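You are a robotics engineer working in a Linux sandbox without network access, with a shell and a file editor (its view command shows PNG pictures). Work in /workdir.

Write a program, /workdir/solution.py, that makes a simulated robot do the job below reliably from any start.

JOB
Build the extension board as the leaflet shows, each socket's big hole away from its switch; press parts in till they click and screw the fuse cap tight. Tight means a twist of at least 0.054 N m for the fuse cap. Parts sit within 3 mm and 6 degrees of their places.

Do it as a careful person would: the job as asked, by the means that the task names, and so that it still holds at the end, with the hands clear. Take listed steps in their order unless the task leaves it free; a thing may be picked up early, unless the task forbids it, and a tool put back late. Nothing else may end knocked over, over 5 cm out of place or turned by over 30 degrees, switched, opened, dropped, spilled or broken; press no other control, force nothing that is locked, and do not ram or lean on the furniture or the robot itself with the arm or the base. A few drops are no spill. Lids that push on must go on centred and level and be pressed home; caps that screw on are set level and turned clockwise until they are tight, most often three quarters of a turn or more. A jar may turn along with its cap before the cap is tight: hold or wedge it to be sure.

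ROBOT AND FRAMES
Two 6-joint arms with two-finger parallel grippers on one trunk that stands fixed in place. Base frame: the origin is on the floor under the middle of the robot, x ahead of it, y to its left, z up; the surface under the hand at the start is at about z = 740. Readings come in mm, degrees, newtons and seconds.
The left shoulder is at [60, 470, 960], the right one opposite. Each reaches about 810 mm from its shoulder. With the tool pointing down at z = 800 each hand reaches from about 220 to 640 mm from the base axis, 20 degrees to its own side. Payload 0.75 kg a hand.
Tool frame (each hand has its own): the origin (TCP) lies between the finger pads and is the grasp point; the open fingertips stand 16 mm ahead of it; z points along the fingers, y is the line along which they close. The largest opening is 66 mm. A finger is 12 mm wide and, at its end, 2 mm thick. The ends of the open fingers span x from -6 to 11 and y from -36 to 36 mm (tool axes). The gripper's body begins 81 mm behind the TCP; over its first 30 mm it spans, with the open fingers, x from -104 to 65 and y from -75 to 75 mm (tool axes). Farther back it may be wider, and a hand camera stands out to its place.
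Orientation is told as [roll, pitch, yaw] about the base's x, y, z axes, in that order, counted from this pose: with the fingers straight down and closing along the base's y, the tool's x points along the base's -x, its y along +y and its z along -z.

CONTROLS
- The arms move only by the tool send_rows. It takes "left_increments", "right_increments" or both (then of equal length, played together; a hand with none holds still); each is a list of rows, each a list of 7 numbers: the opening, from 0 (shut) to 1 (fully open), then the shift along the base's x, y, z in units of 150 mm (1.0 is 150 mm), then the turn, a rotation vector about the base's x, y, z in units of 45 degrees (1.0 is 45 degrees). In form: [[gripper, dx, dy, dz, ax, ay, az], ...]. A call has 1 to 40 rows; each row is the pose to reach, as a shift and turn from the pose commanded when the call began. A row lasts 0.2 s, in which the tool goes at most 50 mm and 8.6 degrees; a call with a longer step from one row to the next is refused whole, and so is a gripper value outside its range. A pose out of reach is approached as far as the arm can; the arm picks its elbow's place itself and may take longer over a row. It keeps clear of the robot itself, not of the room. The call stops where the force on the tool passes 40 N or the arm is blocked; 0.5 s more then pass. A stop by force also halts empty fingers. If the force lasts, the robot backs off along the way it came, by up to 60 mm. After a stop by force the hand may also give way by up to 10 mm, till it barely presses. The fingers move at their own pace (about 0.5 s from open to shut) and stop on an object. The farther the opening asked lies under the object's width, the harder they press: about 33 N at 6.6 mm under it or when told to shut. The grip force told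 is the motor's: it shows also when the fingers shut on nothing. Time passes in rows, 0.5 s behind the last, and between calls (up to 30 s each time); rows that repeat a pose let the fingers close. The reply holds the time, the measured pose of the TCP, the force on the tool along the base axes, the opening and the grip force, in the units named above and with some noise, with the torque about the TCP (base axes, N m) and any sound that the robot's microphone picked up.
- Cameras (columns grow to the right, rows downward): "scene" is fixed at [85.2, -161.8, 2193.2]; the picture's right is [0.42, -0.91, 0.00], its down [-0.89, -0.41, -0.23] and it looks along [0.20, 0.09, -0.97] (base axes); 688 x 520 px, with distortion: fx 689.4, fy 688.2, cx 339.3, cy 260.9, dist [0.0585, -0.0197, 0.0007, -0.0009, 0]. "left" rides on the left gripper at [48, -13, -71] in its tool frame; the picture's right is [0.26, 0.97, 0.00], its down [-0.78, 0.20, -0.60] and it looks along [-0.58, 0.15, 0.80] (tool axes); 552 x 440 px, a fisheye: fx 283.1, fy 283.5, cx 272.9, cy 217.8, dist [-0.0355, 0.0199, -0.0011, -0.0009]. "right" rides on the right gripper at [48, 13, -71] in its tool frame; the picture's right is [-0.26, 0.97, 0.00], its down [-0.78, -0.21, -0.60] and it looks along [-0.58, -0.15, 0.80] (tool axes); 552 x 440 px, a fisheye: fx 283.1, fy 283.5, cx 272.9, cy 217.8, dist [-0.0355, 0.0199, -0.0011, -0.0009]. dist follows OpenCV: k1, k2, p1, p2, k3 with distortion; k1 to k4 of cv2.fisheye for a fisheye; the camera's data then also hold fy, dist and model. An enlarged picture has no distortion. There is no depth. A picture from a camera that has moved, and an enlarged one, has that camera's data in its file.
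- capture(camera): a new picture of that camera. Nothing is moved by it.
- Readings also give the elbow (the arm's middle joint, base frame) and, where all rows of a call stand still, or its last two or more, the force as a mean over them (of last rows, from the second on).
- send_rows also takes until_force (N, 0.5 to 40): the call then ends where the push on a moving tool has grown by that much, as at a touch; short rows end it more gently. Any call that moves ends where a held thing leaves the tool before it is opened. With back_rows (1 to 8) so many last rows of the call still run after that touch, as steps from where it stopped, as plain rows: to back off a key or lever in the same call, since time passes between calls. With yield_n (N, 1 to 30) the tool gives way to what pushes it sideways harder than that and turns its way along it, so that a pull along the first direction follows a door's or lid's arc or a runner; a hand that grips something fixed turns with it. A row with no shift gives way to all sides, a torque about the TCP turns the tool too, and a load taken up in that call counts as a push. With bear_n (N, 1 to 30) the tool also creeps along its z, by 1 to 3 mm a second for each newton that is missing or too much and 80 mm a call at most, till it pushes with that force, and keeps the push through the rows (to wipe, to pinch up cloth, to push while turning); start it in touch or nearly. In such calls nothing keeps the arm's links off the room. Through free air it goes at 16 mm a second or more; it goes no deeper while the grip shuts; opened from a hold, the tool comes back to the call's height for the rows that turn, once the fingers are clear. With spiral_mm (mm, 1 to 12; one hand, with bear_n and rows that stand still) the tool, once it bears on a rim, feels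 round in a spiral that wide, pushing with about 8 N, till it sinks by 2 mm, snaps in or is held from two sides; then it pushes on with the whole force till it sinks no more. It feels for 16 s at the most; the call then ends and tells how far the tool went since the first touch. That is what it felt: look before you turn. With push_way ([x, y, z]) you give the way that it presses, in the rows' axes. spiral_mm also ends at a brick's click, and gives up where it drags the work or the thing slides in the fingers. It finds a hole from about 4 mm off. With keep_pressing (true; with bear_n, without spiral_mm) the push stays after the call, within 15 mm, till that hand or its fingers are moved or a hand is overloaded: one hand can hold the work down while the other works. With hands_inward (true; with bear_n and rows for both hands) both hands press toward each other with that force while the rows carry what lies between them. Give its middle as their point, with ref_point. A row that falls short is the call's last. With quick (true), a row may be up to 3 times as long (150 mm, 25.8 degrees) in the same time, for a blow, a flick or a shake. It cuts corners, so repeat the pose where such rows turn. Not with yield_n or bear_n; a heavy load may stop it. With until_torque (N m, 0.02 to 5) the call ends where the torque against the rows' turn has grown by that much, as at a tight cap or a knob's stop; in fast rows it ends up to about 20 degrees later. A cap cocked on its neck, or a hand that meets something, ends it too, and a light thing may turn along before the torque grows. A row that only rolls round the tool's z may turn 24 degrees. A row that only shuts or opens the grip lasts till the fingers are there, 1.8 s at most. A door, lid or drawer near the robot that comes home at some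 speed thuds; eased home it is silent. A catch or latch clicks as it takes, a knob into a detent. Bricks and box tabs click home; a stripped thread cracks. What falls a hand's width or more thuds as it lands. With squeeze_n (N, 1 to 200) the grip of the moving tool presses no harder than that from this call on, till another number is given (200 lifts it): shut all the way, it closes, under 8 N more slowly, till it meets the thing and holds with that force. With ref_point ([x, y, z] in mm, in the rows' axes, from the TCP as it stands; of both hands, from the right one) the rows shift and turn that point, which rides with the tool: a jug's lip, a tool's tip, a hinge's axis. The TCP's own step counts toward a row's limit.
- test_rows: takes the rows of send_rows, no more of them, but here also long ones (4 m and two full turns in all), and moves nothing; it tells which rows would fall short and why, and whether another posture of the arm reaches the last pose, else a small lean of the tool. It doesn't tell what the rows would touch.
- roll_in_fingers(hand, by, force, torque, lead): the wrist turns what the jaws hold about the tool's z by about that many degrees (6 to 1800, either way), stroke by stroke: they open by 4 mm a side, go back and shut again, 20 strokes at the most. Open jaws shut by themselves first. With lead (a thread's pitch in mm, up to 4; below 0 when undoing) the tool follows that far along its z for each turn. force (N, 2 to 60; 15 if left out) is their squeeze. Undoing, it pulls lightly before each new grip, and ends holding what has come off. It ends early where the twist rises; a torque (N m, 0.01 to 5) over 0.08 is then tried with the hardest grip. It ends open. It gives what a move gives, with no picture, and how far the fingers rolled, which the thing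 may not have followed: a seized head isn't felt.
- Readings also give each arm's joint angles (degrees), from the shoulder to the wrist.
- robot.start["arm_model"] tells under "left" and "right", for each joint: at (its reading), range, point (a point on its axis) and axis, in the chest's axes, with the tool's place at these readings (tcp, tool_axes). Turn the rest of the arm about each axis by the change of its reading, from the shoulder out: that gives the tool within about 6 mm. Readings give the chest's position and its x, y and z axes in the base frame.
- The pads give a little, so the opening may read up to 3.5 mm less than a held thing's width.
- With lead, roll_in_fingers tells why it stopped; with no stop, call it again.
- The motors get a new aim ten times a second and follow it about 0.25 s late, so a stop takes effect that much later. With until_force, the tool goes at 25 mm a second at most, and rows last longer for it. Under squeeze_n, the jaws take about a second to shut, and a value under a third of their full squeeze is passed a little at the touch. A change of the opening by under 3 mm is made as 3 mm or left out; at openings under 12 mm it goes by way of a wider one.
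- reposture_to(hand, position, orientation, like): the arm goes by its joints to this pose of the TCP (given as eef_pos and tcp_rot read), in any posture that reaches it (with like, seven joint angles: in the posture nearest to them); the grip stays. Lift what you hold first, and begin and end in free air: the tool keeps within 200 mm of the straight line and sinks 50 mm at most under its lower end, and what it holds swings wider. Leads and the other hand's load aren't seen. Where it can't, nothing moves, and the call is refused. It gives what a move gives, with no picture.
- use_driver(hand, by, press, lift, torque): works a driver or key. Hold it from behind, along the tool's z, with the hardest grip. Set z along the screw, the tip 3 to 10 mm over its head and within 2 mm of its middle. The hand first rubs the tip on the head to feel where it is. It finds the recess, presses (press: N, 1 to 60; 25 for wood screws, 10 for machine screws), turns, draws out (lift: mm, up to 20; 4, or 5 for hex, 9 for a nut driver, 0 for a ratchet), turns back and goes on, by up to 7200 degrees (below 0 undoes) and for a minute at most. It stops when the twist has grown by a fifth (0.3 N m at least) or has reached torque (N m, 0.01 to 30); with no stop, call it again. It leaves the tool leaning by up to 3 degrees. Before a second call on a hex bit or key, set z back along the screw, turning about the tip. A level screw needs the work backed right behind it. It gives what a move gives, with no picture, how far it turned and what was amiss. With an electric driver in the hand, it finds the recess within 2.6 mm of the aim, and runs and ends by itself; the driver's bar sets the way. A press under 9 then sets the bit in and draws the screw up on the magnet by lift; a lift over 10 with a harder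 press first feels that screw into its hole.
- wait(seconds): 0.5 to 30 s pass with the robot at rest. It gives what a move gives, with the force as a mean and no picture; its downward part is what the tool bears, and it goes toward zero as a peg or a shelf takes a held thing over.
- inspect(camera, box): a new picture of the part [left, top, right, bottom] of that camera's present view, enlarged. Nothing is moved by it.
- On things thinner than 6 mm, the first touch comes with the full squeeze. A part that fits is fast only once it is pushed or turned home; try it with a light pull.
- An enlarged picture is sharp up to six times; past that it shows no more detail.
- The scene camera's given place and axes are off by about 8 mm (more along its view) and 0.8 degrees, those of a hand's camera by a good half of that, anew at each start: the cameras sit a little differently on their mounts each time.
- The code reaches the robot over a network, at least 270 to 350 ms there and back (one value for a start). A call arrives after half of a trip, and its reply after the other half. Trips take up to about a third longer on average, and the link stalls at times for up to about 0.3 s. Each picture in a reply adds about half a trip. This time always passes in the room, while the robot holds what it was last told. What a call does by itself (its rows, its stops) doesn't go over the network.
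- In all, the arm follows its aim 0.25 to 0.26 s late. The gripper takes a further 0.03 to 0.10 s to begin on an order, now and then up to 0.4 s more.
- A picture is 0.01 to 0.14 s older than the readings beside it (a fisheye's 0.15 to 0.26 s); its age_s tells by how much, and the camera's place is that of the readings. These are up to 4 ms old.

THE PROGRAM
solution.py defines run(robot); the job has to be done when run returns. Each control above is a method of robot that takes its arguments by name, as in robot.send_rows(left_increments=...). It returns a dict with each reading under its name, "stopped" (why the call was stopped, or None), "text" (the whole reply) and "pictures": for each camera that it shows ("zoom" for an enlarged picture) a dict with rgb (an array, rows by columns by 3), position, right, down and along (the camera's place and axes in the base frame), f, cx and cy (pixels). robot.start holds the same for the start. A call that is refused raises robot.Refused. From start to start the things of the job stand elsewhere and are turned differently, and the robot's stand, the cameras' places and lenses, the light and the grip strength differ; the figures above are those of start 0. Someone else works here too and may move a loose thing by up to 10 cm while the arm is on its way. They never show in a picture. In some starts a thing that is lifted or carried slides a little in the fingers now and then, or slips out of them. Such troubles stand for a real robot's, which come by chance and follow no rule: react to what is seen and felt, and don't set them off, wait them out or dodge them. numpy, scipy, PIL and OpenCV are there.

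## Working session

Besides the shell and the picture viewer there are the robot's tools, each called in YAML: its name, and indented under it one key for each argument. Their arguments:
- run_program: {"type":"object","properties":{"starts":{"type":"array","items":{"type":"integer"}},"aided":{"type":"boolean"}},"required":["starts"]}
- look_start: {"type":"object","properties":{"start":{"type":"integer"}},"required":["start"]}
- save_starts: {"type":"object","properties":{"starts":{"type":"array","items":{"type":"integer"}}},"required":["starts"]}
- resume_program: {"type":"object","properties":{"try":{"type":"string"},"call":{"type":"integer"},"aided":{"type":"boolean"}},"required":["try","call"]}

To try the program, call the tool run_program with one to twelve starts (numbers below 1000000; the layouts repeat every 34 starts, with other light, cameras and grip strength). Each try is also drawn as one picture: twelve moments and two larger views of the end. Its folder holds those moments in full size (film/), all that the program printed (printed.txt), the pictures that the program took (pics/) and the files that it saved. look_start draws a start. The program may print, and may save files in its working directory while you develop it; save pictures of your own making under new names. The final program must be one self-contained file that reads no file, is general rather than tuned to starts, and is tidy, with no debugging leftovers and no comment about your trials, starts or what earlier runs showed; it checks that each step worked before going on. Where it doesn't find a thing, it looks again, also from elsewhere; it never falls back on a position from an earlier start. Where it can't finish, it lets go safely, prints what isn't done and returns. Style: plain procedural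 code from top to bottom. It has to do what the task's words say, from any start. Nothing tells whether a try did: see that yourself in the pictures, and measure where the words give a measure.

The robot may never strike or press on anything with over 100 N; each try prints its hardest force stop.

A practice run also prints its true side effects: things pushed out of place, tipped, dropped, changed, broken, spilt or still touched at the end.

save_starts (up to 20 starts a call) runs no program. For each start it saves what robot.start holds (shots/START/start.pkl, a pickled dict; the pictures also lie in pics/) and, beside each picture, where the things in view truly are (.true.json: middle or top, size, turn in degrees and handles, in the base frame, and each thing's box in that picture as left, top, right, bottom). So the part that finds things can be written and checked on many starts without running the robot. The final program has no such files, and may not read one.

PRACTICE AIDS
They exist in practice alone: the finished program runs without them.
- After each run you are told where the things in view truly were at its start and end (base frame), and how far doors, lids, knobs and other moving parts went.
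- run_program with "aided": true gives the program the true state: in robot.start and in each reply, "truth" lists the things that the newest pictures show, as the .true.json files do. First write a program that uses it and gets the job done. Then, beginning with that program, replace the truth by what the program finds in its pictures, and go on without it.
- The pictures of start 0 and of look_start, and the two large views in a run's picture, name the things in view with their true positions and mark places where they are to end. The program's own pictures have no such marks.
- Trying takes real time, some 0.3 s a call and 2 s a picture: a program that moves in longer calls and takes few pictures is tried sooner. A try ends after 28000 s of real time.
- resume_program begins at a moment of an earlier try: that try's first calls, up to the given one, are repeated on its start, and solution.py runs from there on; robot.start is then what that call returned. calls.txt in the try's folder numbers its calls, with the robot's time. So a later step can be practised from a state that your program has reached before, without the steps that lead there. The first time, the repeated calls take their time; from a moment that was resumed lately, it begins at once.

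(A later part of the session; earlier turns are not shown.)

```bash
cd /workdir && cat src/80_inserting.py
```

```text
# ---------------------------------------------------------------- putting parts in
# A part is tilted so that one corner of its foot dips into the hole, with room to spare. The corner is
# then moved against the hole's walls, and the part is righted as it goes down along them.

STEPS = [(name, at(20, y, 6)) for name, (y, _) in RAIL_PLACES.items()]
STEPS += [("surge guard", at(-108, 0, 6)), ("frame", at(0, 0, 29)), ("charger", at(-106, 24, 24))]
STEPS += [("socket", at(x, 24, 24)) for x in COLUMNS] + [("switch", at(x, -30, 24)) for x in COLUMNS]
STEPS += [("holder", at(-113, -30, 24)), ("lamp", at(-86, -30, 24)), ("cover", at(0, 0, 40))]
STEPS += [("fuse", at(-113, -30, 40)), ("cap", at(-113, -30, 52))]
# Each kind's foot: its size and its tilts along x and y; the room that its corner is given; and how far
# under the rim it lies when dipped, when fully worked in and when seated. The cover's holes go over the
# modules, so its corner is that of the modules and its room lies outward.
FEET = {kind: dict(zip(("size", "tilts", "spare", "dip", "depth", "guide"), map(np.array, values)))
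        for kinds, *values in (
            (RAIL_PLACES, (200, 12), (2.3, 23), (4.5, 2.8), 4.3, 8, 7),
            (["surge guard"], (24, 40), (17, 10), 2.8, 3.8, 6, 5.5),
            (["frame"], (260, 104), (2, 5), 3.5, 3.6, 5.5, 5),
            (["charger"], (18, 40), (24, 11), 2.8, 4.7, 13, 16),
            (["socket"], (36, 40), (12, 11), 2.8, 4.7, 13, 16),
            (["switch"], (18, 25), (24, 18), 2.8, 4.5, 13, 16),
            (["holder"], (14, 14), (24, 24), 2.0, 3.6, 13, 16),
            (["lamp"], (10, 10), (24, 24), 1.8, 3.0, 13, 16),
            (["cover"], (240, 93), (9, 7), -3.2, 3.6, 4.5, 12),
            (["fuse"], (6, 6), (24, 24), 1.2, 2.2, 13, 20),
            (["cap"], (13, 13), (10, 10), -1.2, 1.6, 4, 8))
        for kind in kinds}


def look_at_board(world, arm, picture, place, doubt, but=None):
    T = world["board"]["pose"]
    others = [fingers(arm)] + ([(MODELS[arm["held"]["kind"]], held_pose(arm))] if arm["held"] else [])
    others += [(MODELS[but["kind"]], but["pose"])] if but else []
    covariance = about(T, apply(T, place[:3, 3]), (doubt, doubt, 1.0), (0.3, 0.3, doubt / 3))
    fit = locate(picture, board_model(world, but), T, covariance, others)
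    trace("board", fit and round(fit["score"], 2), fit and twist_to(T @ place, fit["pose"] @ place), picture=picture, fits=[fit])
    if not fit or fit["score"] < 0.4:
        raise Setback("the board isn't where it was")
    move_board(world, fit["pose"])


def line_up(world, arm, place, doubt):
    """Finds the held part in a picture, and the board too unless there is no doubt about that."""
    kind = arm["held"]["kind"]
    low, high = bounds(kind)
    rim = frame_points(low[0] - 45, high[0] + 45, low[1] - 45, high[1] + 45, FEET[kind]["guide"], 30)
    picture = hand_picture(world, arm, np.vstack([surroundings(kind, held_pose(arm), 6),
                                                  apply(world["board"]["pose"] @ place, rim)]))
    look_in_hand(arm, picture, [(board_model(world), world["board"]["pose"])])
    if doubt:
        look_at_board(world, arm, picture, place, doubt)


def hover_over(world, arm, place):
    """Lines the held part up from above its place. A long part hides too much, so it is held aside for that."""
    kind, board = arm["held"]["kind"], world["board"]["pose"]
    above = raised(board @ place @ inv(arm["in hand"]), HOVER + release_height(kind))
    if kind in LONG:
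        shifts = np.array(list(itertools.product(range(-120, 121, 40), range(-120, 121, 40), (10, 40, 70))))
        tools, rim = shifted(above, shifts), frame_points(-134, 134, -56, 56, 34, 10)
        fine = (leeway(joints_for(arm, tools)) > 3) & (clearances(relief(world)[2:], tools, hand_points(arm))[0] > 20)
        merits = np.sqrt(share_in_sight(arm, tools, apply(board, rim[np.abs(rim[:, 0]) > 90])))
        merits += 2 * fine - np.linalg.norm(shifts, axis=1) / 800
        trace("aside", shifts[merits.argmax()], merits.max())
        travel(world, arm, joints_for(arm, tools[merits.argmax()] if fine.any() else above))
        line_up(world, arm, place, 4)
    travel(world, arm, joints_for(arm, above))
    if kind not in LONG:
        line_up(world, arm, place, 4)


def corners_of(kind):
    """The ways in which the foot of a part can lead: toward its corners, or all round."""
    if kind in ROUND:
        return list(rz(np.arange(0, 360, 45))[:, :2, 0])
    return [np.array(signs) for signs in ((1, 1), (-1, 1), (-1, -1), (1, -1))[:2 if kind == "cover" else 4]]


def dipped(kind, corner, sideways, depth, tilt):
    """The pose, from its seat, of a tilted part whose corner lies so far beyond its place and under the rim."""
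    foot = FEET[kind]
    angles, point = foot["tilts"] * corner * tilt, np.r_[corner * foot["size"] / 2, 0]
    return pose(rot((-angles[1], angles[0], 0)), point + np.r_[corner * sideways, foot["guide"] - depth]) @ pose(p=-point)


def best_corner(world, arm, place, tried):
    """The corner with which the hand has most room, and that rather pushes the board back than away."""
    kind, seat = arm["held"]["kind"], world["board"]["pose"] @ place
    maps, corners = relief(world), corners_of(kind)
    tools = np.array([seat @ dipped(kind, corner, 0, 4, 1) @ inv(arm["in hand"]) for corner in corners])
    q, final = joints_for(arm, tools), joints_for(arm, seat @ inv(arm["in hand"]))
    tips = clearances(maps[:1], tools, opened(TIP_POINTS, arm["opening"]))[0]
    points = np.vstack([opened(ROOT_POINTS, arm["opening"]), BODY_POINTS])
    body = clearances(maps[1:2], tools, points)[0]
    drift = seat[:2, :2].T @ (world["board"]["pose"] - world["home"])[:2, 3]
    eye = apply(tools, arm["camera"][None, :3, 3])[:, 0] - tools[:, :3, 3]
    costs = (np.abs(q - final).max(1) / 15 + np.maximum(6 - leeway(q), 0) * 3 + np.maximum(1 - tips, 0)
             + np.maximum(6 - body, 0) * 3 + 50 * near_stand(arm, q, points) + np.array(corners) @ (drift * FEET[kind]["spare"]) / 25
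             + np.maximum(0.65 - eye[:, 2] / np.linalg.norm(eye, axis=1), 0) * 12
             + [2 * sum(np.array_equal(corner, other) for other in tried) for corner in corners])
    trace("corners", costs, leeway(q).round(), tips.round(), body.round())
    return corners[costs.argmin()]


def height_left(world, arm, place):
    """How far the highest corner of the held part's foot stands above its seat."""
    foot = level(rectangle(*FEET[arm["held"]["kind"]]["size"]), 0)
    return apply(inv(world["board"]["pose"] @ place) @ held_pose(arm), foot)[:, 2].max()


def work_in(world, arm, place, corner):
    """Takes the held part from above its hole down into it; True if it went in."""
    kind = arm["held"]["kind"]
    size, _, spare, dip, depth, guide = FEET[kind].values()
    long, fuse = kind in LONG, 13 * (kind == "cap")

    def tool(sideways, depth, tilt):
        return world["board"]["pose"] @ place @ dipped(kind, corner, sideways * spare, depth, tilt) @ inv(arm["in hand"])

    glide(world, arm, tool(-1, -8 - fuse, 1), 15)
    if not long:
        line_up(world, arm, place, 2)
    point = apply(arm["in hand"], np.r_[corner * size / 2, 0])
    arrive(world, arm, tool(-1, -3 - fuse, 1), np.array([point, arm["in hand"][:3, 3]]), 1.0)
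    trace("above", corner, cstate(world, arm, place, corner))
    sink(world, arm, tool(-1, dip, 1), point)
    trace("dipped", cstate(world, arm, place, corner), arm["force"])
    # Stages: sideways in x and y (in spares), depth, tilt along x and y, push along x and y, and the rows that it takes.
    # The board gives way to the push, so the part keeps on moving to stay in touch with the walls.
    righted = min(depth, 2 * dip + 1)
    stages = [(-1, -1, dip, 1, 1, 0, 0, 0)]
    if long:
        stages += [(0.6, -1, dip + 0.5, 1, 1, 1, 0, 4), (0.9, -1, dip + 0.5, 0, 1, 1, 0, 4)]
    stages += [(1.0 if long else 0.7, 0.7, dip + 1, not long, 1, 1, 1, 4),
               (1.1 if long else 0.9, 1.0, (dip + 1 + righted) / 2, (not long) / 2, 0.5, 1, 1, 4),
               (1.2, 1.2, righted, 0, 0, 1, 1, 4), (0, 0, depth, 0, 0, 0, 0, 3)]
    for a, b in zip(stages, stages[1:]):
        rows = np.linspace(a, b, b[-1] + 1)[1:]
        tools = np.array([tool(row[:2], row[2], row[3:5]) for row in rows])
        path = joints_for(arm, tools)
        pushes = (rows[:, 5:7] * corner * np.copysign(0.4, spare)) @ (world["board"]["pose"] @ place)[:3, :2].T
        follow(world, arm, path, [strain(arm, q, apply(true_pose(arm, q), point), push) for q, push in zip(path, pushes)])
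        trace("stage", cstate(world, arm, place, corner), arm["force"])
        if apply(tool_pose(arm), point)[2] - apply(tools[-1], point)[2] > 4.5:
            break
    relax(world, arm)
    line_up(world, arm, place, 0 if long else 3)
    trace("in?", round(height_left(world, arm, place), 1), off(world, arm, place))
    return guide - height_left(world, arm, place) > 0.4 * min(depth, guide)


def press(world, arm, point, forces):
    """Pushes down at a point, harder each time, till something clicks."""
    push, before, clicks = strain(arm, arm["target"], point, -UP), 0, arm["clicks"]
    for force in forces:
        ramp = np.r_[np.linspace(before, force, 5)[1:], force]
        reply, before = follow(world, arm, [arm["target"]] * 5, np.outer(ramp, push), pressing=True), force
        trace("press", force, twist_to(true_pose(arm, arm["target"]), tool_pose(arm)), arm["force"])
        if arm["clicks"] > clicks or reply["stopped"]:
            break
    follow(world, arm, [arm["target"]] * 2, pressing=True)


def press_with_fingertips(world, thing, offset):
    """Presses on a part, this far along it from its middle, with the shut fingers of the better placed hand."""
    kind, arms = thing["kind"], list(world["arms"].values())
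    spot = apply(thing["place"], (offset, -7 if kind in PLATES else 0, bounds(kind)[1][2]))
    maps, point = relief(world), apply(world["board"]["pose"], spot)
    tools = pose(ATTITUDES, point - ATTITUDES @ FINGERTIP)
    costs = np.array([tool_costs(arm, maps, raised(tools, 6), np.zeros(len(tools)), True) for arm in arms])
    if not np.isfinite(costs.min()):
        raise Setback(f"no hand can press on the {kind}")
    arm, T = arms[costs.min(1).argmin()], tools[costs.min(0).argmin()]
    park(world, but=arm)
    arm["grip"], clicks = 0, arm["clicks"]
    travel(world, arm, joints_for(arm, raised(T, 40)))
    picture = hand_picture(world, arm, box_corners(point - 70, point + (70, 70, 0)))
    look_at_board(world, arm, picture, pose(p=spot), 4, thing)
    T = shifted(T, apply(world["board"]["pose"], spot) - point)
    arrive(world, arm, raised(T, 4 + thing["height"]), FINGERTIP[None], 1.2)
    glide(world, arm, T, 3)
    press(world, arm, apply(T, FINGERTIP), (8,) if kind == "fuse" else (12, 20, 27, 34, 41, 48))
    thing["clicked"] = arm["clicks"] > clicks
    arm["grip"] = 0
    rise(world, arm)
    return arm


def look_at_seat(world, arm, thing):
    """Notes how high a part that was let go stands above its seat. Outside its hole it is loose again."""
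    kind, place, guide = thing["kind"], thing["place"], FEET[thing["kind"]]["guide"]
    if kind in LONG:
        sights = [world["board"]["pose"][:3, :3] @ rx(slant) @ -UP for slant in (40, -40)]
        arm = bring_camera(world, surroundings(kind, thing["pose"], 0), 230, sights) or arm
    picture = hand_picture(world, arm, surroundings(kind, thing["pose"], 35))
    look_at_board(world, arm, picture, place, 4, thing)
    others = [fingers(arm), (board_model(world, thing), world["board"]["pose"])]
    swing = min(12, 600 / np.ptp(bounds(kind), axis=0).max())
    inside, outside = (locate(picture, MODELS[kind], raised(thing["pose"], height), covariance, others, good=0.9)
                       for height, covariance in ((1, spread((0.3, 0.3, guide / 3), (1, 1, swing / 12))),
                                                  (guide, spread((5, 5, 2), swing))))
    scores = [fit["score"] if fit else 0 for fit in (inside, outside)]
    trace("seat", kind, np.array(scores), [twist_to(np.eye(4), inv(thing["pose"]) @ fit["pose"]) for fit in (inside, outside) if fit], picture=picture, fits=[inside])
    if max(scores) < 0.45:
        thing.update(state="gone", pose=raised(thing["pose"], guide), propped=True)
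        raise Setback(f"the {kind} isn't at its place")
    T = outside["pose"] if scores[1] > scores[0] + 0.1 else inside["pose"]
    thing["height"] = apply(inv(thing["pose"]) @ T, level(rectangle(*FEET[kind]["size"]), 0))[:, 2].max()
    if thing["height"] > (4 if kind in RAIL_PLACES else guide - 1):
        thing.update(state="loose", pose=T, propped=True)
        raise Setback(f"the {kind} lies outside its place")


def is_home(world, arm, thing):
    """The rails and the fuse only rest in their seats; all other parts click."""
    if thing["clicked"]:
        return True
    look_at_seat(world, arm, thing)
    return thing["kind"] in (*RAIL_PLACES, "fuse") and thing["height"] < 2


def release_height(kind):
    """How far above its seat a part is let go, where the fingers can't follow it all the way."""
    return float(FEET[kind]["guide"] - FEET[kind]["depth"] + 1.5) if kind in ("cover", "fuse", "cap") else 0.0


def insert(world, arm, place):
    """Brings the held part into its place, presses it as far as the grip allows, and lets it go."""
    thing, tried, clicks = arm["held"], [], arm["clicks"]
    kind = thing["kind"]
    park(world, but=arm)
    while True:
        hover_over(world, arm, place)
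        if not tried: checkpoint(world, "above%d" % world["step"])
        tried.append(best_corner(world, arm, place, tried))
        if work_in(world, arm, place, tried[-1]):
            break
        rise(world, arm, 8 + FEET[kind]["guide"] + 13 * (kind == "cap"))
        slide = twist_to(inv(arm["grasp"]), arm["in hand"])
        if len(tried) == 4 or norm(slide[3:]) > 10 or norm(slide[:3]) > 6:
            raise Setback(f"the {kind} doesn't go in")
    trace("TRIES", kind, len(tried))
    if kind == "cap":
        turn_cap(world, arm, clear_turn(world, arm, arm["target"])[1])
    elif not release_height(kind) and arm["clicks"] == clicks:
        glide(world, arm, raised(true_pose(arm, arm["target"]), -max(height_left(world, arm, place) - 1, 0)), 3)
        if arm["clicks"] == clicks:
            press(world, arm, apply(world["board"]["pose"] @ place, middle(kind)),
                  (12,) if kind in RAIL_PLACES else (12, 20, 27))
    let_go(world, arm, 9 if kind == "cap" else 2.5)
    thing.update(state="seated", place=place, pose=world["board"]["pose"] @ place, height=0.0,
                 clicked=arm["clicks"] > clicks)
    rise(world, arm)
    return thing
```

```bash
cd /workdir && cat src/75_handling.py src/90_main.py src/85_screwing.py
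```

```text
# ---------------------------------------------------------------- looking closely, picking up, putting down

def neighbours(world, thing, reach=200):
    return [(MODELS[other["kind"]], other["pose"]) for other in world["things"]
            if other is not thing and other["kind"] != "fuse" and other["state"] in STANDING
            and norm(centre_of(other) - centre_of(thing)) < reach]


def about(T, point, shift, turn, axes=np.eye(3)):
    """Covariance of the pose T from doubts that are told at a point and in axes of their own."""
    L = lever(T[:3, 3] - point) @ np.kron(np.eye(2), axes)
    return L @ spread(shift, turn) @ L.T


def look_at(world, arm, thing):
    """The pose of a loose thing as this hand sees it, or None. The fuse's block stands for the fuse."""
    if thing.get("block"):
        seen = look_at(world, arm, thing["block"])
        thing["block"].update({"state": "gone"} if seen is None else {"pose": seen})
        return None if seen is None else seen @ FUSE_IN_BLOCK
    kind, T = thing["kind"], thing["pose"]
    picture = hand_picture(world, arm, surroundings(kind, T, 20))
    others = [fingers(arm), *neighbours(world, thing)]
    swing = min(7, 360 / np.ptp(bounds(kind), axis=0).max())
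    tilt = swing if thing.get("propped") else 0.6

    def best_fit(guesses, doubt):
        fits = [locate(picture, MODELS[kind], guess,
                       about(guess, apply(guess, middle(kind)), (doubt, doubt, 1.5), (tilt, tilt, swing)), others)
                for guess in guesses]
        return max(filter(None, fits), key=lambda fit: fit["score"], default=None)

    fit = best_fit(lookalikes(kind, T), 6)
    if fit and kind in PLATES and norm(twist_to(T, fit["pose"])[:3]) > 8:
        fit = best_fit([fit["pose"] @ at(x, 0, 0) for x in (0, -52, 52, -104, 104)], 2)
    trace("look", kind, fit and round(fit["score"], 2), fit and twist_to(T, fit["pose"]), picture=picture, fits=[fit])
    enough = 0.66 if kind in RAIL_PLACES else 0.5 if kind in ("frame", "lamp", "cap") else 0.58
    return fit["pose"] if fit and fit["score"] > enough - 0.15 * thing.get("proven", 0) else None


def look_in_hand(arm, picture, others=()):
    """Finds how the part lies between the fingers: as before, as it was taken, or else after a slide."""
    kind, tool, others = arm["held"]["kind"], tool_pose(arm), [fingers(arm), *others]
    edges = model_edges(picture, MODELS[kind], held_pose(arm), others)
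    fits = [(edges and judge(picture, edges, held_pose(arm)), 0.07)]
    for T, shift, swing, bonus in ((tool @ inv(arm["grasp"]), 1.1, 1, 0), (held_pose(arm), 4, 6, -0.06)):
        covariance = about(T, apply(tool, (2, 0, 11)), (shift, 0.8, shift), (0.7, swing, 0.7), tool[:3, :3])
        fits.append((locate(picture, MODELS[kind], T, covariance, others, good=0.9), bonus))
    enough = max([50] + [0.7 * len(fit["matched"]) for fit, _ in fits if fit])
    merits = [fit["score"] * min(1, len(fit["matched"]) / enough) + bonus if fit else 0 for fit, bonus in fits]
    fit = fits[np.argmax(merits)][0]
    trace("in hand", kind, np.array(merits), fit and twist_to(inv(arm["grasp"]), inv(tool) @ fit["pose"]), picture=picture, fits=[fit])
    if max(merits) > 0.6:
        arm["in hand"] = inv(tool) @ fit["pose"]
    return max(merits) > 0.5


def pick_up(world, move, seen):
    arm, thing = move["arm"], move["thing"]
    kind, lying = thing["kind"], seen @ inv(thing["pose"]) @ move["from"]
    T = lying @ move["grasp"]
    arrive(world, arm, raised(T, 18), np.array([(0, 0, 12)]), 1.0)
    glide(world, arm, T, 4)
    trace("at grasp", twist_to(T, tool_pose(arm)), arm["force"])
    if tool_pose(arm)[2, 3] - T[2, 3] > 4:
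        raise Setback(f"the fingers don't get down round the {kind}")
    set_grip(world, arm, 0, squeeze_n=200)
    trace("shut", arm["opening"], move["width"], twist_to(T, tool_pose(arm)), arm["force"])
    if not -4 < arm["opening"] - move["width"] < (4 if move["final"] else 7):
        set_grip(world, arm, max(arm["opening"], move["width"]) + 8)
        thing["state"] = "dropped" if thing.get("block") else "loose"
        raise Setback(f"the fingers haven't shut on the {kind}")
    grasp = move["grasp"] @ nudged(np.eye(4), twist_to(np.eye(4), inv(T) @ tool_pose(arm)) * (1, 0, 1, 0, 1, 0))
    arm.update({"held": thing, "grasp": grasp, "in hand": inv(grasp), "held width": arm["opening"],
                "taken from": lying})
    thing.update(state="held", block=None, propped=False, proven=False)
    glide(world, arm, raised(T, HOVER))
    look_in_hand(arm, hand_picture(world, arm, surroundings(kind, held_pose(arm), 8), 1000))


def let_go(world, arm, spare):
    thing = arm["held"]
    thing["pose"], thing["state"], arm["held"] = held_pose(arm), "loose", None
    set_grip(world, arm, arm["opening"] + 2 * spare + 2)


def put_down(world, arm, target):
    thing = arm["held"]
    travel(world, arm, joints_for(arm, raised(target @ inv(arm["in hand"]), HOVER)))
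    look_in_hand(arm, hand_picture(world, arm, surroundings(thing["kind"], held_pose(arm), 10)))
    T = target @ inv(arm["in hand"])
    glide(world, arm, raised(T, 8))
    glide(world, arm, raised(T, -2), 3)
    trace("put down", twist_to(T, tool_pose(arm)), arm["force"])
    let_go(world, arm, 5)
    thing["pose"] = target
    rise(world, arm)


def put_aside(world, arm):
    """Puts the held part down wherever the hand can do that best, or else where it was taken from."""
    thing, maps = arm["held"], relief(world)
    poses = [T for spot in stopovers(world, maps, thing["kind"], 300) for T in equivalents(thing["kind"], spot)]
    poses = np.array([arm["taken from"], *poses])
    costs = tool_costs(arm, maps, poses @ inv(arm["in hand"]), np.full(len(poses), arm["opening"] + 12))
    put_down(world, arm, poses[(costs + 3 * (poses[:, 2, 2] < 0.9)).argmin()])


def reach_for(world, move):
    """Picks a part up as planned; False if it lies so differently that the move has to be planned anew."""
    arm, thing = move["arm"], move["thing"]
    trace("plan", thing["kind"], arm["hand"], move["final"], round(move["cost"], 1), move["width"], round(move["opening"]), move["from"][:3, 3], move["to"][:3, 3], "tilts", [round(angle_between(-(move[end] @ move["grasp"])[:3, 2], UP)) for end in ("from", "to")])
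    park(world, but=arm)
    arm["grip"] = move["opening"]
    travel(world, arm, joints_for(arm, raised(move["from"] @ move["grasp"], HOVER)))
    seen = look_at(world, arm, thing)
    if seen is None:
        thing["state"] = "loose" if thing.get("block") else "gone"
        raise Setback(f"the {thing['kind']} isn't where it was")
    change = twist_to(thing["pose"], seen)
    if norm(change[3:]) > 25 or norm(change[:3]) > 12:
        thing["pose"] = seen
        return False
    pick_up(world, move, seen)
    return True


def fetch(world, kind, goal):
    """Gets a part of this kind into a hand that can bring it to the goal; gives its last move."""
    things = things_of(world, kind)
    if not things:
        raise Setback(f"no {kind} is to be found")
    things = [thing for thing in things if thing.get("propped")] or things
    for _ in range(8):
        world["moves"] += 1
        moves = list(filter(None, (plan_move(world, thing, goal) for thing in things)))
        moves = moves or list(filter(None, (plan_haul(world, thing) for thing in things)))
        move = min(moves, key=lambda move: move["cost"], default=None)
        things = [move["thing"]] if move else things
        for thing in things:
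            thing["doubted"] = True
        if move is None:
            raise Setback(f"no hand can get at the {kind}")
        if reach_for(world, move):
            if move["final"]:
                return move
            put_down(world, move["arm"], move["to"])
    raise Setback(f"the {kind} doesn't come into a good grip")


def bring_nearer(world):
    """Moves the parts that the board would shut off as it grows."""
    for thing in [thing for thing in world["things"] if thing["kind"] in GRIPS and not thing.get("block")]:
        for _ in range(2):
            later = relief(finished(world, thing["kind"]), [thing])
            if thing["kind"] in LONG or options(world, later, thing["kind"], [thing["pose"]], 5)[0].min() < 5.5:
                break
            world["moves"] += 1
            move = plan_haul(world, thing)
            if move and reach_for(world, move):
                put_down(world, move["arm"], move["to"])


# ---------------------------------------------------------------- the job

def get_ready(world):
    """Maps the table and calibrates both arms."""
    for postures in (PARKED, ASIDE):
        for hand, arm in world["arms"].items():
            reposture(world, arm, postures[hand])
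        try:
            survey(world, scene_view(world))
            break
        except Setback as setback:
            print(f"Looking again: {setback}.")
    else:
        raise Setback("the board and the leaflet aren't to be found")
    trace([(t["kind"], round(t["merit"], 2)) for t in world["things"]])
    for arm in world["arms"].values():
        if not persist(world, calibrate, arm):
            raise Setback(f"the {arm['hand']} arm can't be calibrated")
    world["room"] = room_heights(world)
    persist(world, remap)
    persist(world, bring_nearer)


def fit_part(world, kind, place):
    """Does one step of the leaflet, going on from wherever an earlier attempt has left it."""
    thing = next((thing for thing in things_of(world, kind, ["seated"])
                  if norm((thing["place"] - place)[:3, 3]) < 1), None)
    if thing is None:
        arm = next((arm for arm in world["arms"].values() if arm["held"]), None)
        if arm is None:
            move = fetch(world, kind, raised(world["board"]["pose"] @ place, release_height(kind)))
            arm = move["arm"]
            arm["place"] = pose((inv(world["board"]["pose"]) @ move["to"])[:3, :3], place[:3, 3])
        thing = insert(world, arm, arm["place"])
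        if kind != "cap" and is_home(world, arm, thing):
            return
    if kind == "cap":
        return screw_tight(world, thing)
    for offset in (22, -30, 74) if kind in LONG else (0, 0):
        if thing["clicked"] or is_home(world, press_with_fingertips(world, thing, offset), thing):
            return
    raise Setback(f"the {kind} doesn't go home")


def clear_hands(world, keep=()):
    """Lifts the hands off the work and puts down what they hold, but for these kinds."""
    for arm in world["arms"].values():
        if not arm["held"] and arm["grip"] == 0 and arm["opening"] > 3:
            set_grip(world, arm, arm["opening"] + 8)
        if tool_pose(arm)[2, 3] < TABLE + 110:
            rise(world, arm)
        if arm["held"] and arm["held"]["kind"] not in keep:
            put_aside(world, arm)


def persist(world, step, *arguments):
    """True once the step is done; after each setback the hands are cleared and the map is renewed."""
    for attempt in range(8):
        try:
            if attempt:
                clear_hands(world, keep=["fuse"])
                remap(world)
            step(world, *arguments)
            return True
        except (Setback, world["robot"].Refused) as setback:
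            print(f"Setback: {setback}.")
    return False


def run(robot):
    robot = Counted(robot)
    world = {"robot": robot, "arms": {hand: new_arm(robot.start, hand) for hand in HANDS}, "moves": 0}
    TRACE["world"] = world
    take_readings(world, robot.start)
    try:
        get_ready(world)
    except (Setback, robot.Refused) as setback:
        print(f"Nothing is done: {setback}.")
        return
    checkpoint(world, "cal")
    build(world, 0)


def build(world, first):
    for number, (kind, place) in list(enumerate(STEPS))[first:]:
        world["step"] = number
        trace("=====", number, kind)
        if not persist(world, fit_part, kind, place):
            print("Not done:", ", ".join(kind for kind, _ in STEPS[number:]) + ".")
            break
        checkpoint(world, "done%d" % number)
    else:
        print("The extension board is built and its fuse cap is tight.")
    try:
        clear_hands(world)
        park(world)
    except (Setback, world["robot"].Refused) as setback:
        print(f"The hands aren't parked: {setback}.")
# ---------------------------------------------------------------- screwing the cap on
# The wrist turns it stroke by stroke with a light grip, which slips before the thread could strip.

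PITCH, TWIST, CAP_GRIP = 2.0, 0.08, 23.0


def clear_turn(world, arm, q):
    """The widest range of the last joint in which the hand's body keeps clear of everything."""
    angles = np.arange(-156.0, 157, 4)
    path = np.c_[np.tile(q[:5], (len(angles), 1)), angles]
    gaps = clearances(relief(world)[2:], true_pose(arm, path), BODY_POINTS)[0]
    blocked = np.r_[-1, np.flatnonzero((gaps < 5) | near_stand(arm, path, BODY_POINTS)), len(angles)]
    widest = np.diff(blocked).argmax()
    if np.diff(blocked)[widest] < 10:
        raise Setback("the hand has no room to turn the cap")
    return angles[blocked[widest] + 1], angles[blocked[widest + 1] - 1]


def turn_cap(world, arm, last):
    """One clockwise stroke up to this angle of the last joint; True if the growing twist ended it."""
    set_grip(world, arm, 0, squeeze_n=10)
    angles = np.arange(0, last - arm["target"][5], 8)[1:]
    if not len(angles):
        return False
    path = joints_for(arm, raised(true_pose(arm, arm["target"]), -PITCH * angles / 360))
    path[:, 5] += angles
    reply = follow(world, arm, path, pressing=True, until_torque=TWIST)
    trace("stroke", angles[-1], arm["joints"][5], twist_to(true_pose(arm, path[-1]), tool_pose(arm))[:3], reply[arm["hand"] + "_moment"], arm["force"], arm["opening"])
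    return "torque" in (reply["stopped"] or "")


def screw_tight(world, cap):
    """Goes on till the cap is right down and has twice stopped the wrist."""
    def grip_pose(R):
        return pose(R, apply(cap["pose"], (0, 0, cap["height"] + CAP_GRIP)))

    def upright(arm):
        return np.r_[joints_for(arm, raised(grip_pose(DOWN), 30))[:5], 0]

    arm, stops = min(world["arms"].values(), key=lambda arm: (leeway(upright(arm)) < 2, is_parked(arm))), 0
    park(world, but=arm)
    for _ in range(12):
        q = upright(arm)
        q[5], last = clear_turn(world, arm, joints_for(arm, grip_pose(DOWN)))
        arm["grip"] = 40
        travel(world, arm, q)
        look_at_seat(world, arm, cap)
        if stops >= 2 and cap["height"] < 1.5:
            return
        T = grip_pose(true_pose(arm, q)[:3, :3])
        arrive(world, arm, raised(T, 8), np.array([(0, 0, 9)]), 0.8)
        glide(world, arm, T, 3)
        stops = stops + 1 if turn_cap(world, arm, last) else 0
        set_grip(world, arm, 40)
        rise(world, arm, 30)
    raise Setback("the cap doesn't get tight")
```

```bash
cd /workdir && cat src/65_planning.py src/70_surveying.py
```

```text
# ---------------------------------------------------------------- choosing grasps
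# A part that no hand can take straight to its place is put down on the way, once or twice.

# Ways to hold each kind: the part's axis along which the fingers close, the width, the point between
# the pads, how low and how far to the side of it a fingertip may go, the most tilt, and a cost.
CLOSINGS = {"x": rz(90), "y": np.eye(3), "z": rx(90)}
GRIPS = {
    **{name: [("y", 7.7, (x, 0, z), 5, 99, 45, abs(x) / 25 + (z > 11) * 2)
              for x in (0, -26, 26, -52, 52) for z in (11, 16)] for name in RAIL_PLACES},
    "surge guard": [("y", 40, (0, 0, 11), 3.5, 9, 110, 0), ("x", 24, (0, 0, 11), 3.5, 17, 110, 0)],
    "frame": [("y", 59.5, (-4, -26.25, 8.5), 3.5, 99, 35, 0), ("y", 20.5, (-4, -6.75, 8.5), 3.5, 99, 15, 1)]
    + [("x", 15, (x, 16, 8.5), 3.5, 99, 35, 3) for x in (-30, 22)],
    "charger": [("y", 45, (0, 0, 24), 4.5, 8, 180, 0), ("x", 22, (0, 0, 24), 4.5, 19, 180, 0.5),
                ("z", 28, (0, 0, 14), 99, 6, 135, 2)],
    "socket": [("y", 45, (0, 0, 24), 4.5, 19, 180, 0), ("x", 44, (0, 0, 24), 4.5, 19, 180, 0)],
    "switch": [("y", 30, (0, 0, 24), 4.5, 8, 180, 0), ("x", 22, (0, 0, 24), 4.5, 12, 180, 0),
               ("z", 29, (0, 0, 14.5), 99, 6, 135, 2)],
    "holder": [("y", 19.6, (0, 0, 24), 4.5, 7, 120, 0), ("z", 36, (0, 0, 18), 99, 5, 135, 3)],
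    "lamp": [("y", 14, (0, 0, 24.5), 5, 4.7, 120, 0), ("z", 30, (0, 0, 15), 99, 4, 135, 3)],
    "cover": [("y", 56.8, (-4, -27.6, 8), 3, 99, 25, 0), ("y", 15.1, (-4, -6.75, 8), 3, 99, 20, 1),
              ("y", 56.8, (-4, -27.6, 7), 5, 99, 35, 0.2)]
    + [("x", 6.6, (x, 14, 7), 5, 99, 35, 3) for x in (-30, 22)],
    "fuse": [("y", 6, (0, 0, 26), 7, 1.8, 110, 0)],
    "cap": [("y", 22.3, (0, 0, 14), 7, 9, 110, 0)],
}

# How far the tool may lean on a round part that is put in, with the camera higher and lower: its foot must be seen.
LEANS = {"holder": (-16, 16), "lamp": (-16, 16), "fuse": (-11, 41), "cap": (-1, 1)}


def grasps_of(kind):
    """Poses of the tool in the part's frame, with each one's width and cost."""
    poses, widths, costs = [], [], []
    for line, width, point, low, side, most, cost in GRIPS[kind]:
        for tilt in np.arange(-most, most + 1, 5):
            for flip in (0, 180) if line != "z" or abs(tilt) >= 45 else ():
                R = ry(tilt) @ rz(flip) @ DOWN
                T = pose(R, -R @ (0 if kind == "cap" else 2.0, 0, 9))
                tips = apply(T, TIP_POINTS[TIP_POINTS[:, 2] > 7])
                way = -np.sign(tilt) * (20 < abs(tilt) < 160)
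                T = shifted(T, (-way * max((way * tips[:, 0]).max() - side, 0), 0,
                                max(-low - tips[:, 2].min(), 0) * (abs(tilt) < 115)))
                poses.append(pose(CLOSINGS[line], point) @ T)
                widths.append(width)
                costs.append(cost)
    return {"poses": np.array(poses), "widths": np.array(widths), "costs": np.array(costs)}


GRASPS = {kind: grasps_of(kind) for kind in GRIPS}


def equivalents(kind, T):
    """The poses of a part that can't be told from this one."""
    if kind in ROUND and abs(T[2, 2]) > 0.7:
        return T @ pose(rz(np.arange(0, 360, 15)))
    if kind in ROUND:
        return pose(rz(heading(T[:3, 2])) @ ry(np.arccos(T[2, 2]) / DEG), T[:3, 3])[None]
    return T @ pose(rz([0] if kind in ("socket", "frame", "cover") else [0, 180]))


def tool_costs(arm, maps, tools, openings, inserting=False):
    """The cost of coming down to each of these poses of the tool; infinite where the hand can't."""
    costs = np.full(len(tools), np.inf)
    index = np.flatnonzero(tools[:, 2, 2] < -np.cos(58 * DEG))
    q = joints_for(arm, tools[index])
    index, q = index[leeway(q) > 2], q[leeway(q) > 2]
    above = joints_for(arm, raised(tools[index], HOVER))
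    room = np.minimum(leeway(q), leeway(above))
    fine = (room > 2) & (np.abs(above - q).max(1) < 30)
    index, q, room = index[fine], q[fine], room[fine]
    tilt = np.arccos(np.minimum(-tools[index, 2, 2], 1)) / DEG
    costs[index] = (tilt / 35) ** 2 + np.maximum(1 - room / 12, 0) ** 2 * 3 + np.maximum(1 - q[:, 4] / 35, 0) * 4
    if inserting:
        eye = apply(tools[index], arm["camera"][None, :3, 3])[:, 0] - tools[index, :3, 3]
        costs[index] += np.maximum(0.65 - eye[:, 2] / np.linalg.norm(eye, axis=1), 0) * 12
        costs[index] += np.maximum(tilt - 38, 0) / 4
    for opening in np.unique(openings):
        some = index[openings[index] == opening]
        points = np.vstack([opened(ROOT_POINTS, opening), BODY_POINTS])
        tips = clearances(maps[:2], tools[some], opened(TIP_POINTS, opening))
        body = clearances(maps[1:], tools[some], points)
        close = tools[some, 0, 3] < 360
        costs[some[close][near_stand(arm, q[openings[index] == opening][close], points)]] = np.inf
        costs[some] += np.where((tips[0] < 1) | (body[0] < 4), np.inf,
                                1.5 * (tips[1] < 1) + 3 * np.clip(1 - body[1] / 15, 0, 1))
    return costs


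def options(world, maps, kind, poses, spare, inserting=False):
    """For each of these poses, the cost of each grasp of each hand, and the equivalent pose that has it."""
    variants = [equivalents(kind, T) for T in poses]
    ends = np.cumsum([len(group) for group in variants])[:-1]
    tools = (np.vstack(variants)[:, None] @ GRASPS[kind]["poses"]).reshape(-1, 4, 4)
    openings = np.minimum(GRASPS[kind]["widths"] + 2 * spare, FULL_OPENING)
    costs = np.hstack([tool_costs(arm, maps, tools, np.resize(openings, len(tools)), inserting).reshape(-1, len(openings))
                       for arm in world["arms"].values()])
    groups = np.split(costs, ends)
    return (np.array([group.min(0) for group in groups]),
            [group[cost.argmin(0)] for group, cost in zip(variants, groups)])


def stopovers(world, maps, kind, count, rests=None):
    """Free poses on the table at which a part could be put down, in its usual ways of resting or in these."""
    rng = np.random.default_rng(world["moves"])
    usual = RESTS[kind][:2 if kind in ("switch", "charger", "holder", "lamp") else 1]
    rests = np.array(rests or [resting(kind, rest) for rest in usual])
    spots = rng.uniform((230, -350, TABLE), (620, 480, TABLE), (40000, 3))
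    spots[::2] = rng.uniform((230, -130, TABLE), (480, 130, TABLE), (20000, 3))
    poses = pose(rz(rng.uniform(0, 360, len(spots))), spots)
    poses = poses @ rests[rng.integers(len(rests), size=len(spots))]
    low, high = bounds(kind)
    body = np.array(np.meshgrid(*(np.linspace(a, b, int((b - a) / 16) + 2) for a, b in zip(low, high)))).reshape(3, -1).T
    blocked = np.where((maps[2] > TABLE + 1) | ~world["table"], 1e4, 0).astype(np.float32)
    poses = poses[clearances([blocked], poses, apply(np.eye(4), [middle(kind)]))[0] > 0]
    return poses[clearances([blocked], poses, body)[0] > 0][:count]


def plan_move(world, thing, goal):
    """The next move of a part on its way to the goal; None if there is no way."""
    kind, maps = thing["kind"], relief(world, [thing])
    grasps = GRASPS[kind]
    extra = np.tile(grasps["costs"], 2)
    (start,), (starts,) = options(world, maps, kind, [thing["pose"]], 5)
    (end,), (ends,) = options(world, maps, kind, [goal], 2.5, inserting=True)
    lean = np.tile(heading(-grasps["poses"][:, 2, [2, 0]]), 2)
    end = end + np.where(lean == np.clip(lean, *LEANS.get(kind, (-180, 180))), 0, np.inf)
    total, target, final = start + end + extra + 20 * (kind in ROUND and thing.get("propped", 0)), ends, True
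    if total.min() > 7:
        poses = stopovers(world, maps, kind, 150 if kind in ROUND else 400)
        costs, variants = options(world, maps, kind, poses, 5) if len(poses) else (np.zeros((0, len(end))), [])
        rest_of_way = (costs + end + extra).min(1)
        if len(poses) and (costs + start + rest_of_way[:, None]).min() > 8:
            onward = (costs + extra + rest_of_way[:, None]).min(0) + 4
            rest_of_way = np.minimum(rest_of_way, (costs + onward).min(1))
        detours = costs + start + extra + rest_of_way[:, None] + 4
        if len(poses) and detours.min() < total.min():
            best = detours.min(1).argmin()
            total, target, final = detours[best], variants[best], False
    best = total.argmin()
    if not np.isfinite(total[best]):
        return None
    hand, number = divmod(best, len(grasps["poses"]))
    return {"thing": thing, "arm": world["arms"][HANDS[hand]], "grasp": grasps["poses"][number], "final": final,
            "width": grasps["widths"][number], "opening": min(grasps["widths"][number] + 10, FULL_OPENING),
            "from": starts[best], "to": target[best], "cost": total[best]}


def plan_haul(world, thing):
    """A move that only brings a part nearer, so that the fingers may take it askew; None if there is none."""
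    kind, T, maps = thing["kind"], thing["pose"], relief(world, [thing])
    square = (equivalents(kind, T)[:, None] @ GRASPS[kind]["poses"]).reshape(-1, 4, 4)
    widths, extra = (np.resize(GRASPS[kind][key], len(square)) for key in ("widths", "costs"))
    tips, moves = pose(p=apply(square, [(2, 0, 14)])[:, 0]), []
    for roll, yaw, spare in itertools.product(range(-30, 31, 10), (0, -20, 20), (4.5, 3)):
        turned = rz(yaw) @ Rotation.from_rotvec(np.cross(square[:, :3, 1], UP) * roll * DEG).as_matrix()
        tools = tips @ pose(turned) @ inv(tips) @ square
        openings = np.minimum((widths + 2 * spare) / np.cos(roll * DEG) / np.cos(yaw * DEG), FULL_OPENING)
        lowest = apply(tools, TIP_POINTS)[..., 2].min(1) - np.abs(tools[:, 2, 1]) * openings / 2
        tools = raised(tools, np.clip(TABLE + 1.5 - lowest, 0, 3.5 if kind in ROUND else 5))
        for arm in world["arms"].values():
            costs = tool_costs(arm, maps, tools, openings) + extra / 2 + abs(roll) / 8 + abs(yaw) / 10 - spare
            best = costs.argmin()
            moves.append({"thing": thing, "arm": arm, "grasp": inv(T) @ tools[best], "final": False, "from": T,
                          "width": widths[best], "opening": openings[best], "cost": costs[best]})
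    move = min(moves, key=lambda move: move["cost"])
    maps = relief(finished(world), [thing])
    spots = stopovers(world, maps, kind, 300, [shifted(T, -np.r_[centre_of(thing)[:2], TABLE])])
    if not np.isfinite(move["cost"]) or not len(spots):
        return None
    costs = tool_costs(move["arm"], maps, raised(spots, 2) @ move["grasp"], np.full(len(spots), move["opening"] + 6))
    costs += options(world, maps, kind, spots, 5)[0].min(1)
    return {**move, "to": spots[costs.argmin()]} if np.isfinite(costs.min()) else None


def finished(world, before="fuse"):
    """The world with the board built up to the parts of one kind."""
    last = max(number for number, (kind, _) in enumerate(STEPS) if kind == before)
    built = [{"kind": kind, "pose": world["board"]["pose"] @ place, "state": "seated"} for kind, place in STEPS[:last]]
    return {**world, "things": world["things"] + built}


# ---------------------------------------------------------------- the map of the table
# A thing is loose, held, seated in the board, dropped, or gone from where the map had it.

WALL = 530
SEARCH_SPOTS = [(x, y, TABLE) for x in (310, 530) for y in (-340, -120, 100, 320, 520)]


def board_model(world, but=None):
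    """The board as it is built so far. What lies under the frame is too dim to be of use."""
    seated = [thing for thing in world["things"] if thing["state"] == "seated" and thing is not but]
    faces = FACES["shell"]
    if any(thing["kind"] == "frame" for thing in seated):
        faces = SHELL_WALL + patch(rectangle(260, 104), 20, "shade")
        seated = [thing for thing in seated if thing["place"][2, 3] > 20]
    return solid(faces + [face for thing in seated for face in placed(FACES[thing["kind"]], thing["place"])])


def move_board(world, T):
    world["board"]["pose"] = T
    for thing in world["things"]:
        if thing["state"] == "seated":
            thing["pose"] = T @ thing["place"]


def things_of(world, kind, states=("loose",)):
    return [thing for thing in world["things"] if thing["kind"] == kind and thing["state"] in states]


def missing(world):
    """How many of each kind the map lacks. The fuse is looked for only once it has left its block."""
    counts = {**COUNTS, "fuse": min(len(things_of(world, "fuse", ("dropped", "gone"))), 1)}
    counts = {kind: count - len(things_of(world, kind, (*STANDING, "held"))) for kind, count in counts.items()}
    return {kind: count for kind, count in counts.items() if count > 0}


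def scene_view(world):
    return add_contrast(top_view(scene_tiles(world), WORK_LOW, WORK_HIGH))


def hand_view(world, spot):
    """Looks down on the table round a spot with a hand's camera; None if no hand can."""
    arm = bring_camera(world, spot + frame_points(-110, 110, -110, 110, 0, 40), 300)
    if arm is None:
        return None
    picture = hand_picture(world, arm, frame_points(*(spot[[0, 0, 1, 1]] + (-180, 180, -180, 180)), TABLE, 40))
    hidden = draw(picture, [fingers(arm)], (0, 0, *picture["rgb"].shape[1::-1]))[1] > 0
    picture["rgb"] = picture["rgb"] * ~hidden[..., None]
    view = top_view([picture], spot[:2] - 180, spot[:2] + 180)
    view["covered"] &= cv2.erode(view["rgb"].max(2), np.ones((7, 7))) > 0
    return add_contrast(view)


def survey(world, view):
    """Makes the first map."""
    world["things"] = find_things(view, {"shell": 1, "cover": 1, "frame": 1, "block": 1})
    if not things_of(world, "shell"):
        raise Setback("the board's shell isn't to be seen")
    world["board"], world["leaflet"] = world["things"][0], find_leaflet(view)
    world["home"], world["wall"] = world["board"]["pose"], world["board"]["pose"][1, 3] + WALL
    fence_off(world, view)
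    world["things"] += find_things(view, missing(world))
    points = np.vstack([surroundings(thing["kind"], thing["pose"], 0)[:, :2] for thing in world["things"]])
    outline = cv2.convexHull(np.rint(points - MAP_LOW)[:, ::-1].astype(np.int32))
    world["table"] = cv2.fillConvexPoly(np.zeros(MAP_SIZE, np.uint8), outline, 1) > 0
    world["room"] = room_heights(world)


def find_board(world, view):
    """Finds the board anew, wherever it has got to."""
    model, T = board_model(world), world["board"]["pose"]
    fit = locate(view, model, T, spread((3, 3, 0.5), (0.2, 0.2, 1.5)), reaches=(3, 2))
    if not fit or fit["score"] < 0.55:
        merit, T = max(matches(view, "shell", model, (0, 0), 3), key=lambda match: match[0], default=(0, T))
        trace("board anew", merit, twist_to(world["board"]["pose"], T))
        if merit > 0.55:
            move_board(world, settled("shell", T, view["pose"][:3, 3]))


def is_there(world, thing):
    """True if a close look from above shows the thing. The map then has it as it is seen."""
    outline = surroundings(thing["kind"], thing["pose"], 0)
    arm = bring_camera(world, outline, 160 + np.ptp(outline, axis=0).max() / 3)
    seen = arm and look_at(world, arm, thing)
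    if seen is not None:
        thing.update(pose=seen, doubted=False, proven=thing["state"] == "gone", state="loose")
    return seen is not None


def add_from(world, view):
    """Looks for what the map lacks in a view."""
    fence_off(world, view)
    for thing in world["things"]:
        if thing["state"] in STANDING:
            cover_up(view, silhouette(view, thing))
    for _ in range(4):
        found = find_things(view, missing(world), None)
        if not found:
            return
        trace("found", missing(world), [(t["kind"], t["pose"][:2, 3].round(), round(t["merit"], 2)) for t in found], picture=view)
        world["things"] += [thing for thing in found if is_there(world, thing)]


def remap(world):
    """Brings the map up to date: with the scene camera, then with the hands' cameras."""
    park(world)
    view = scene_view(world)
    find_board(world, view)
    world["things"] = [thing for thing in world["things"] if thing["state"] != "loose" or not thing.get("block")]
    for thing in world["things"]:
        if thing["state"] == "gone" or thing["state"] == "loose" and thing is not world["board"] and (
                thing["doubted"] or likeness(view, MODELS[thing["kind"]], thing["pose"]) < 0.6):
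            if not is_there(world, thing):
                thing["state"] = "gone"
    lost = [(*centre_of(thing)[:2], TABLE) for thing in world["things"] if thing["state"] in ("dropped", "gone")]
    add_from(world, view)
    for spot in lost + SEARCH_SPOTS:
        if missing(world) and (view := hand_view(world, np.array(spot, float))):
            add_from(world, view)
    world["things"] = [thing for thing in world["things"] if thing["state"] in (*STANDING, "held")]
    if not things_of(world, "fuse", (*STANDING, "held")):
        world["things"] += [{"kind": "fuse", "pose": block["pose"] @ FUSE_IN_BLOCK, "state": "loose", "block": block}
                            for block in things_of(world, "block")]
```

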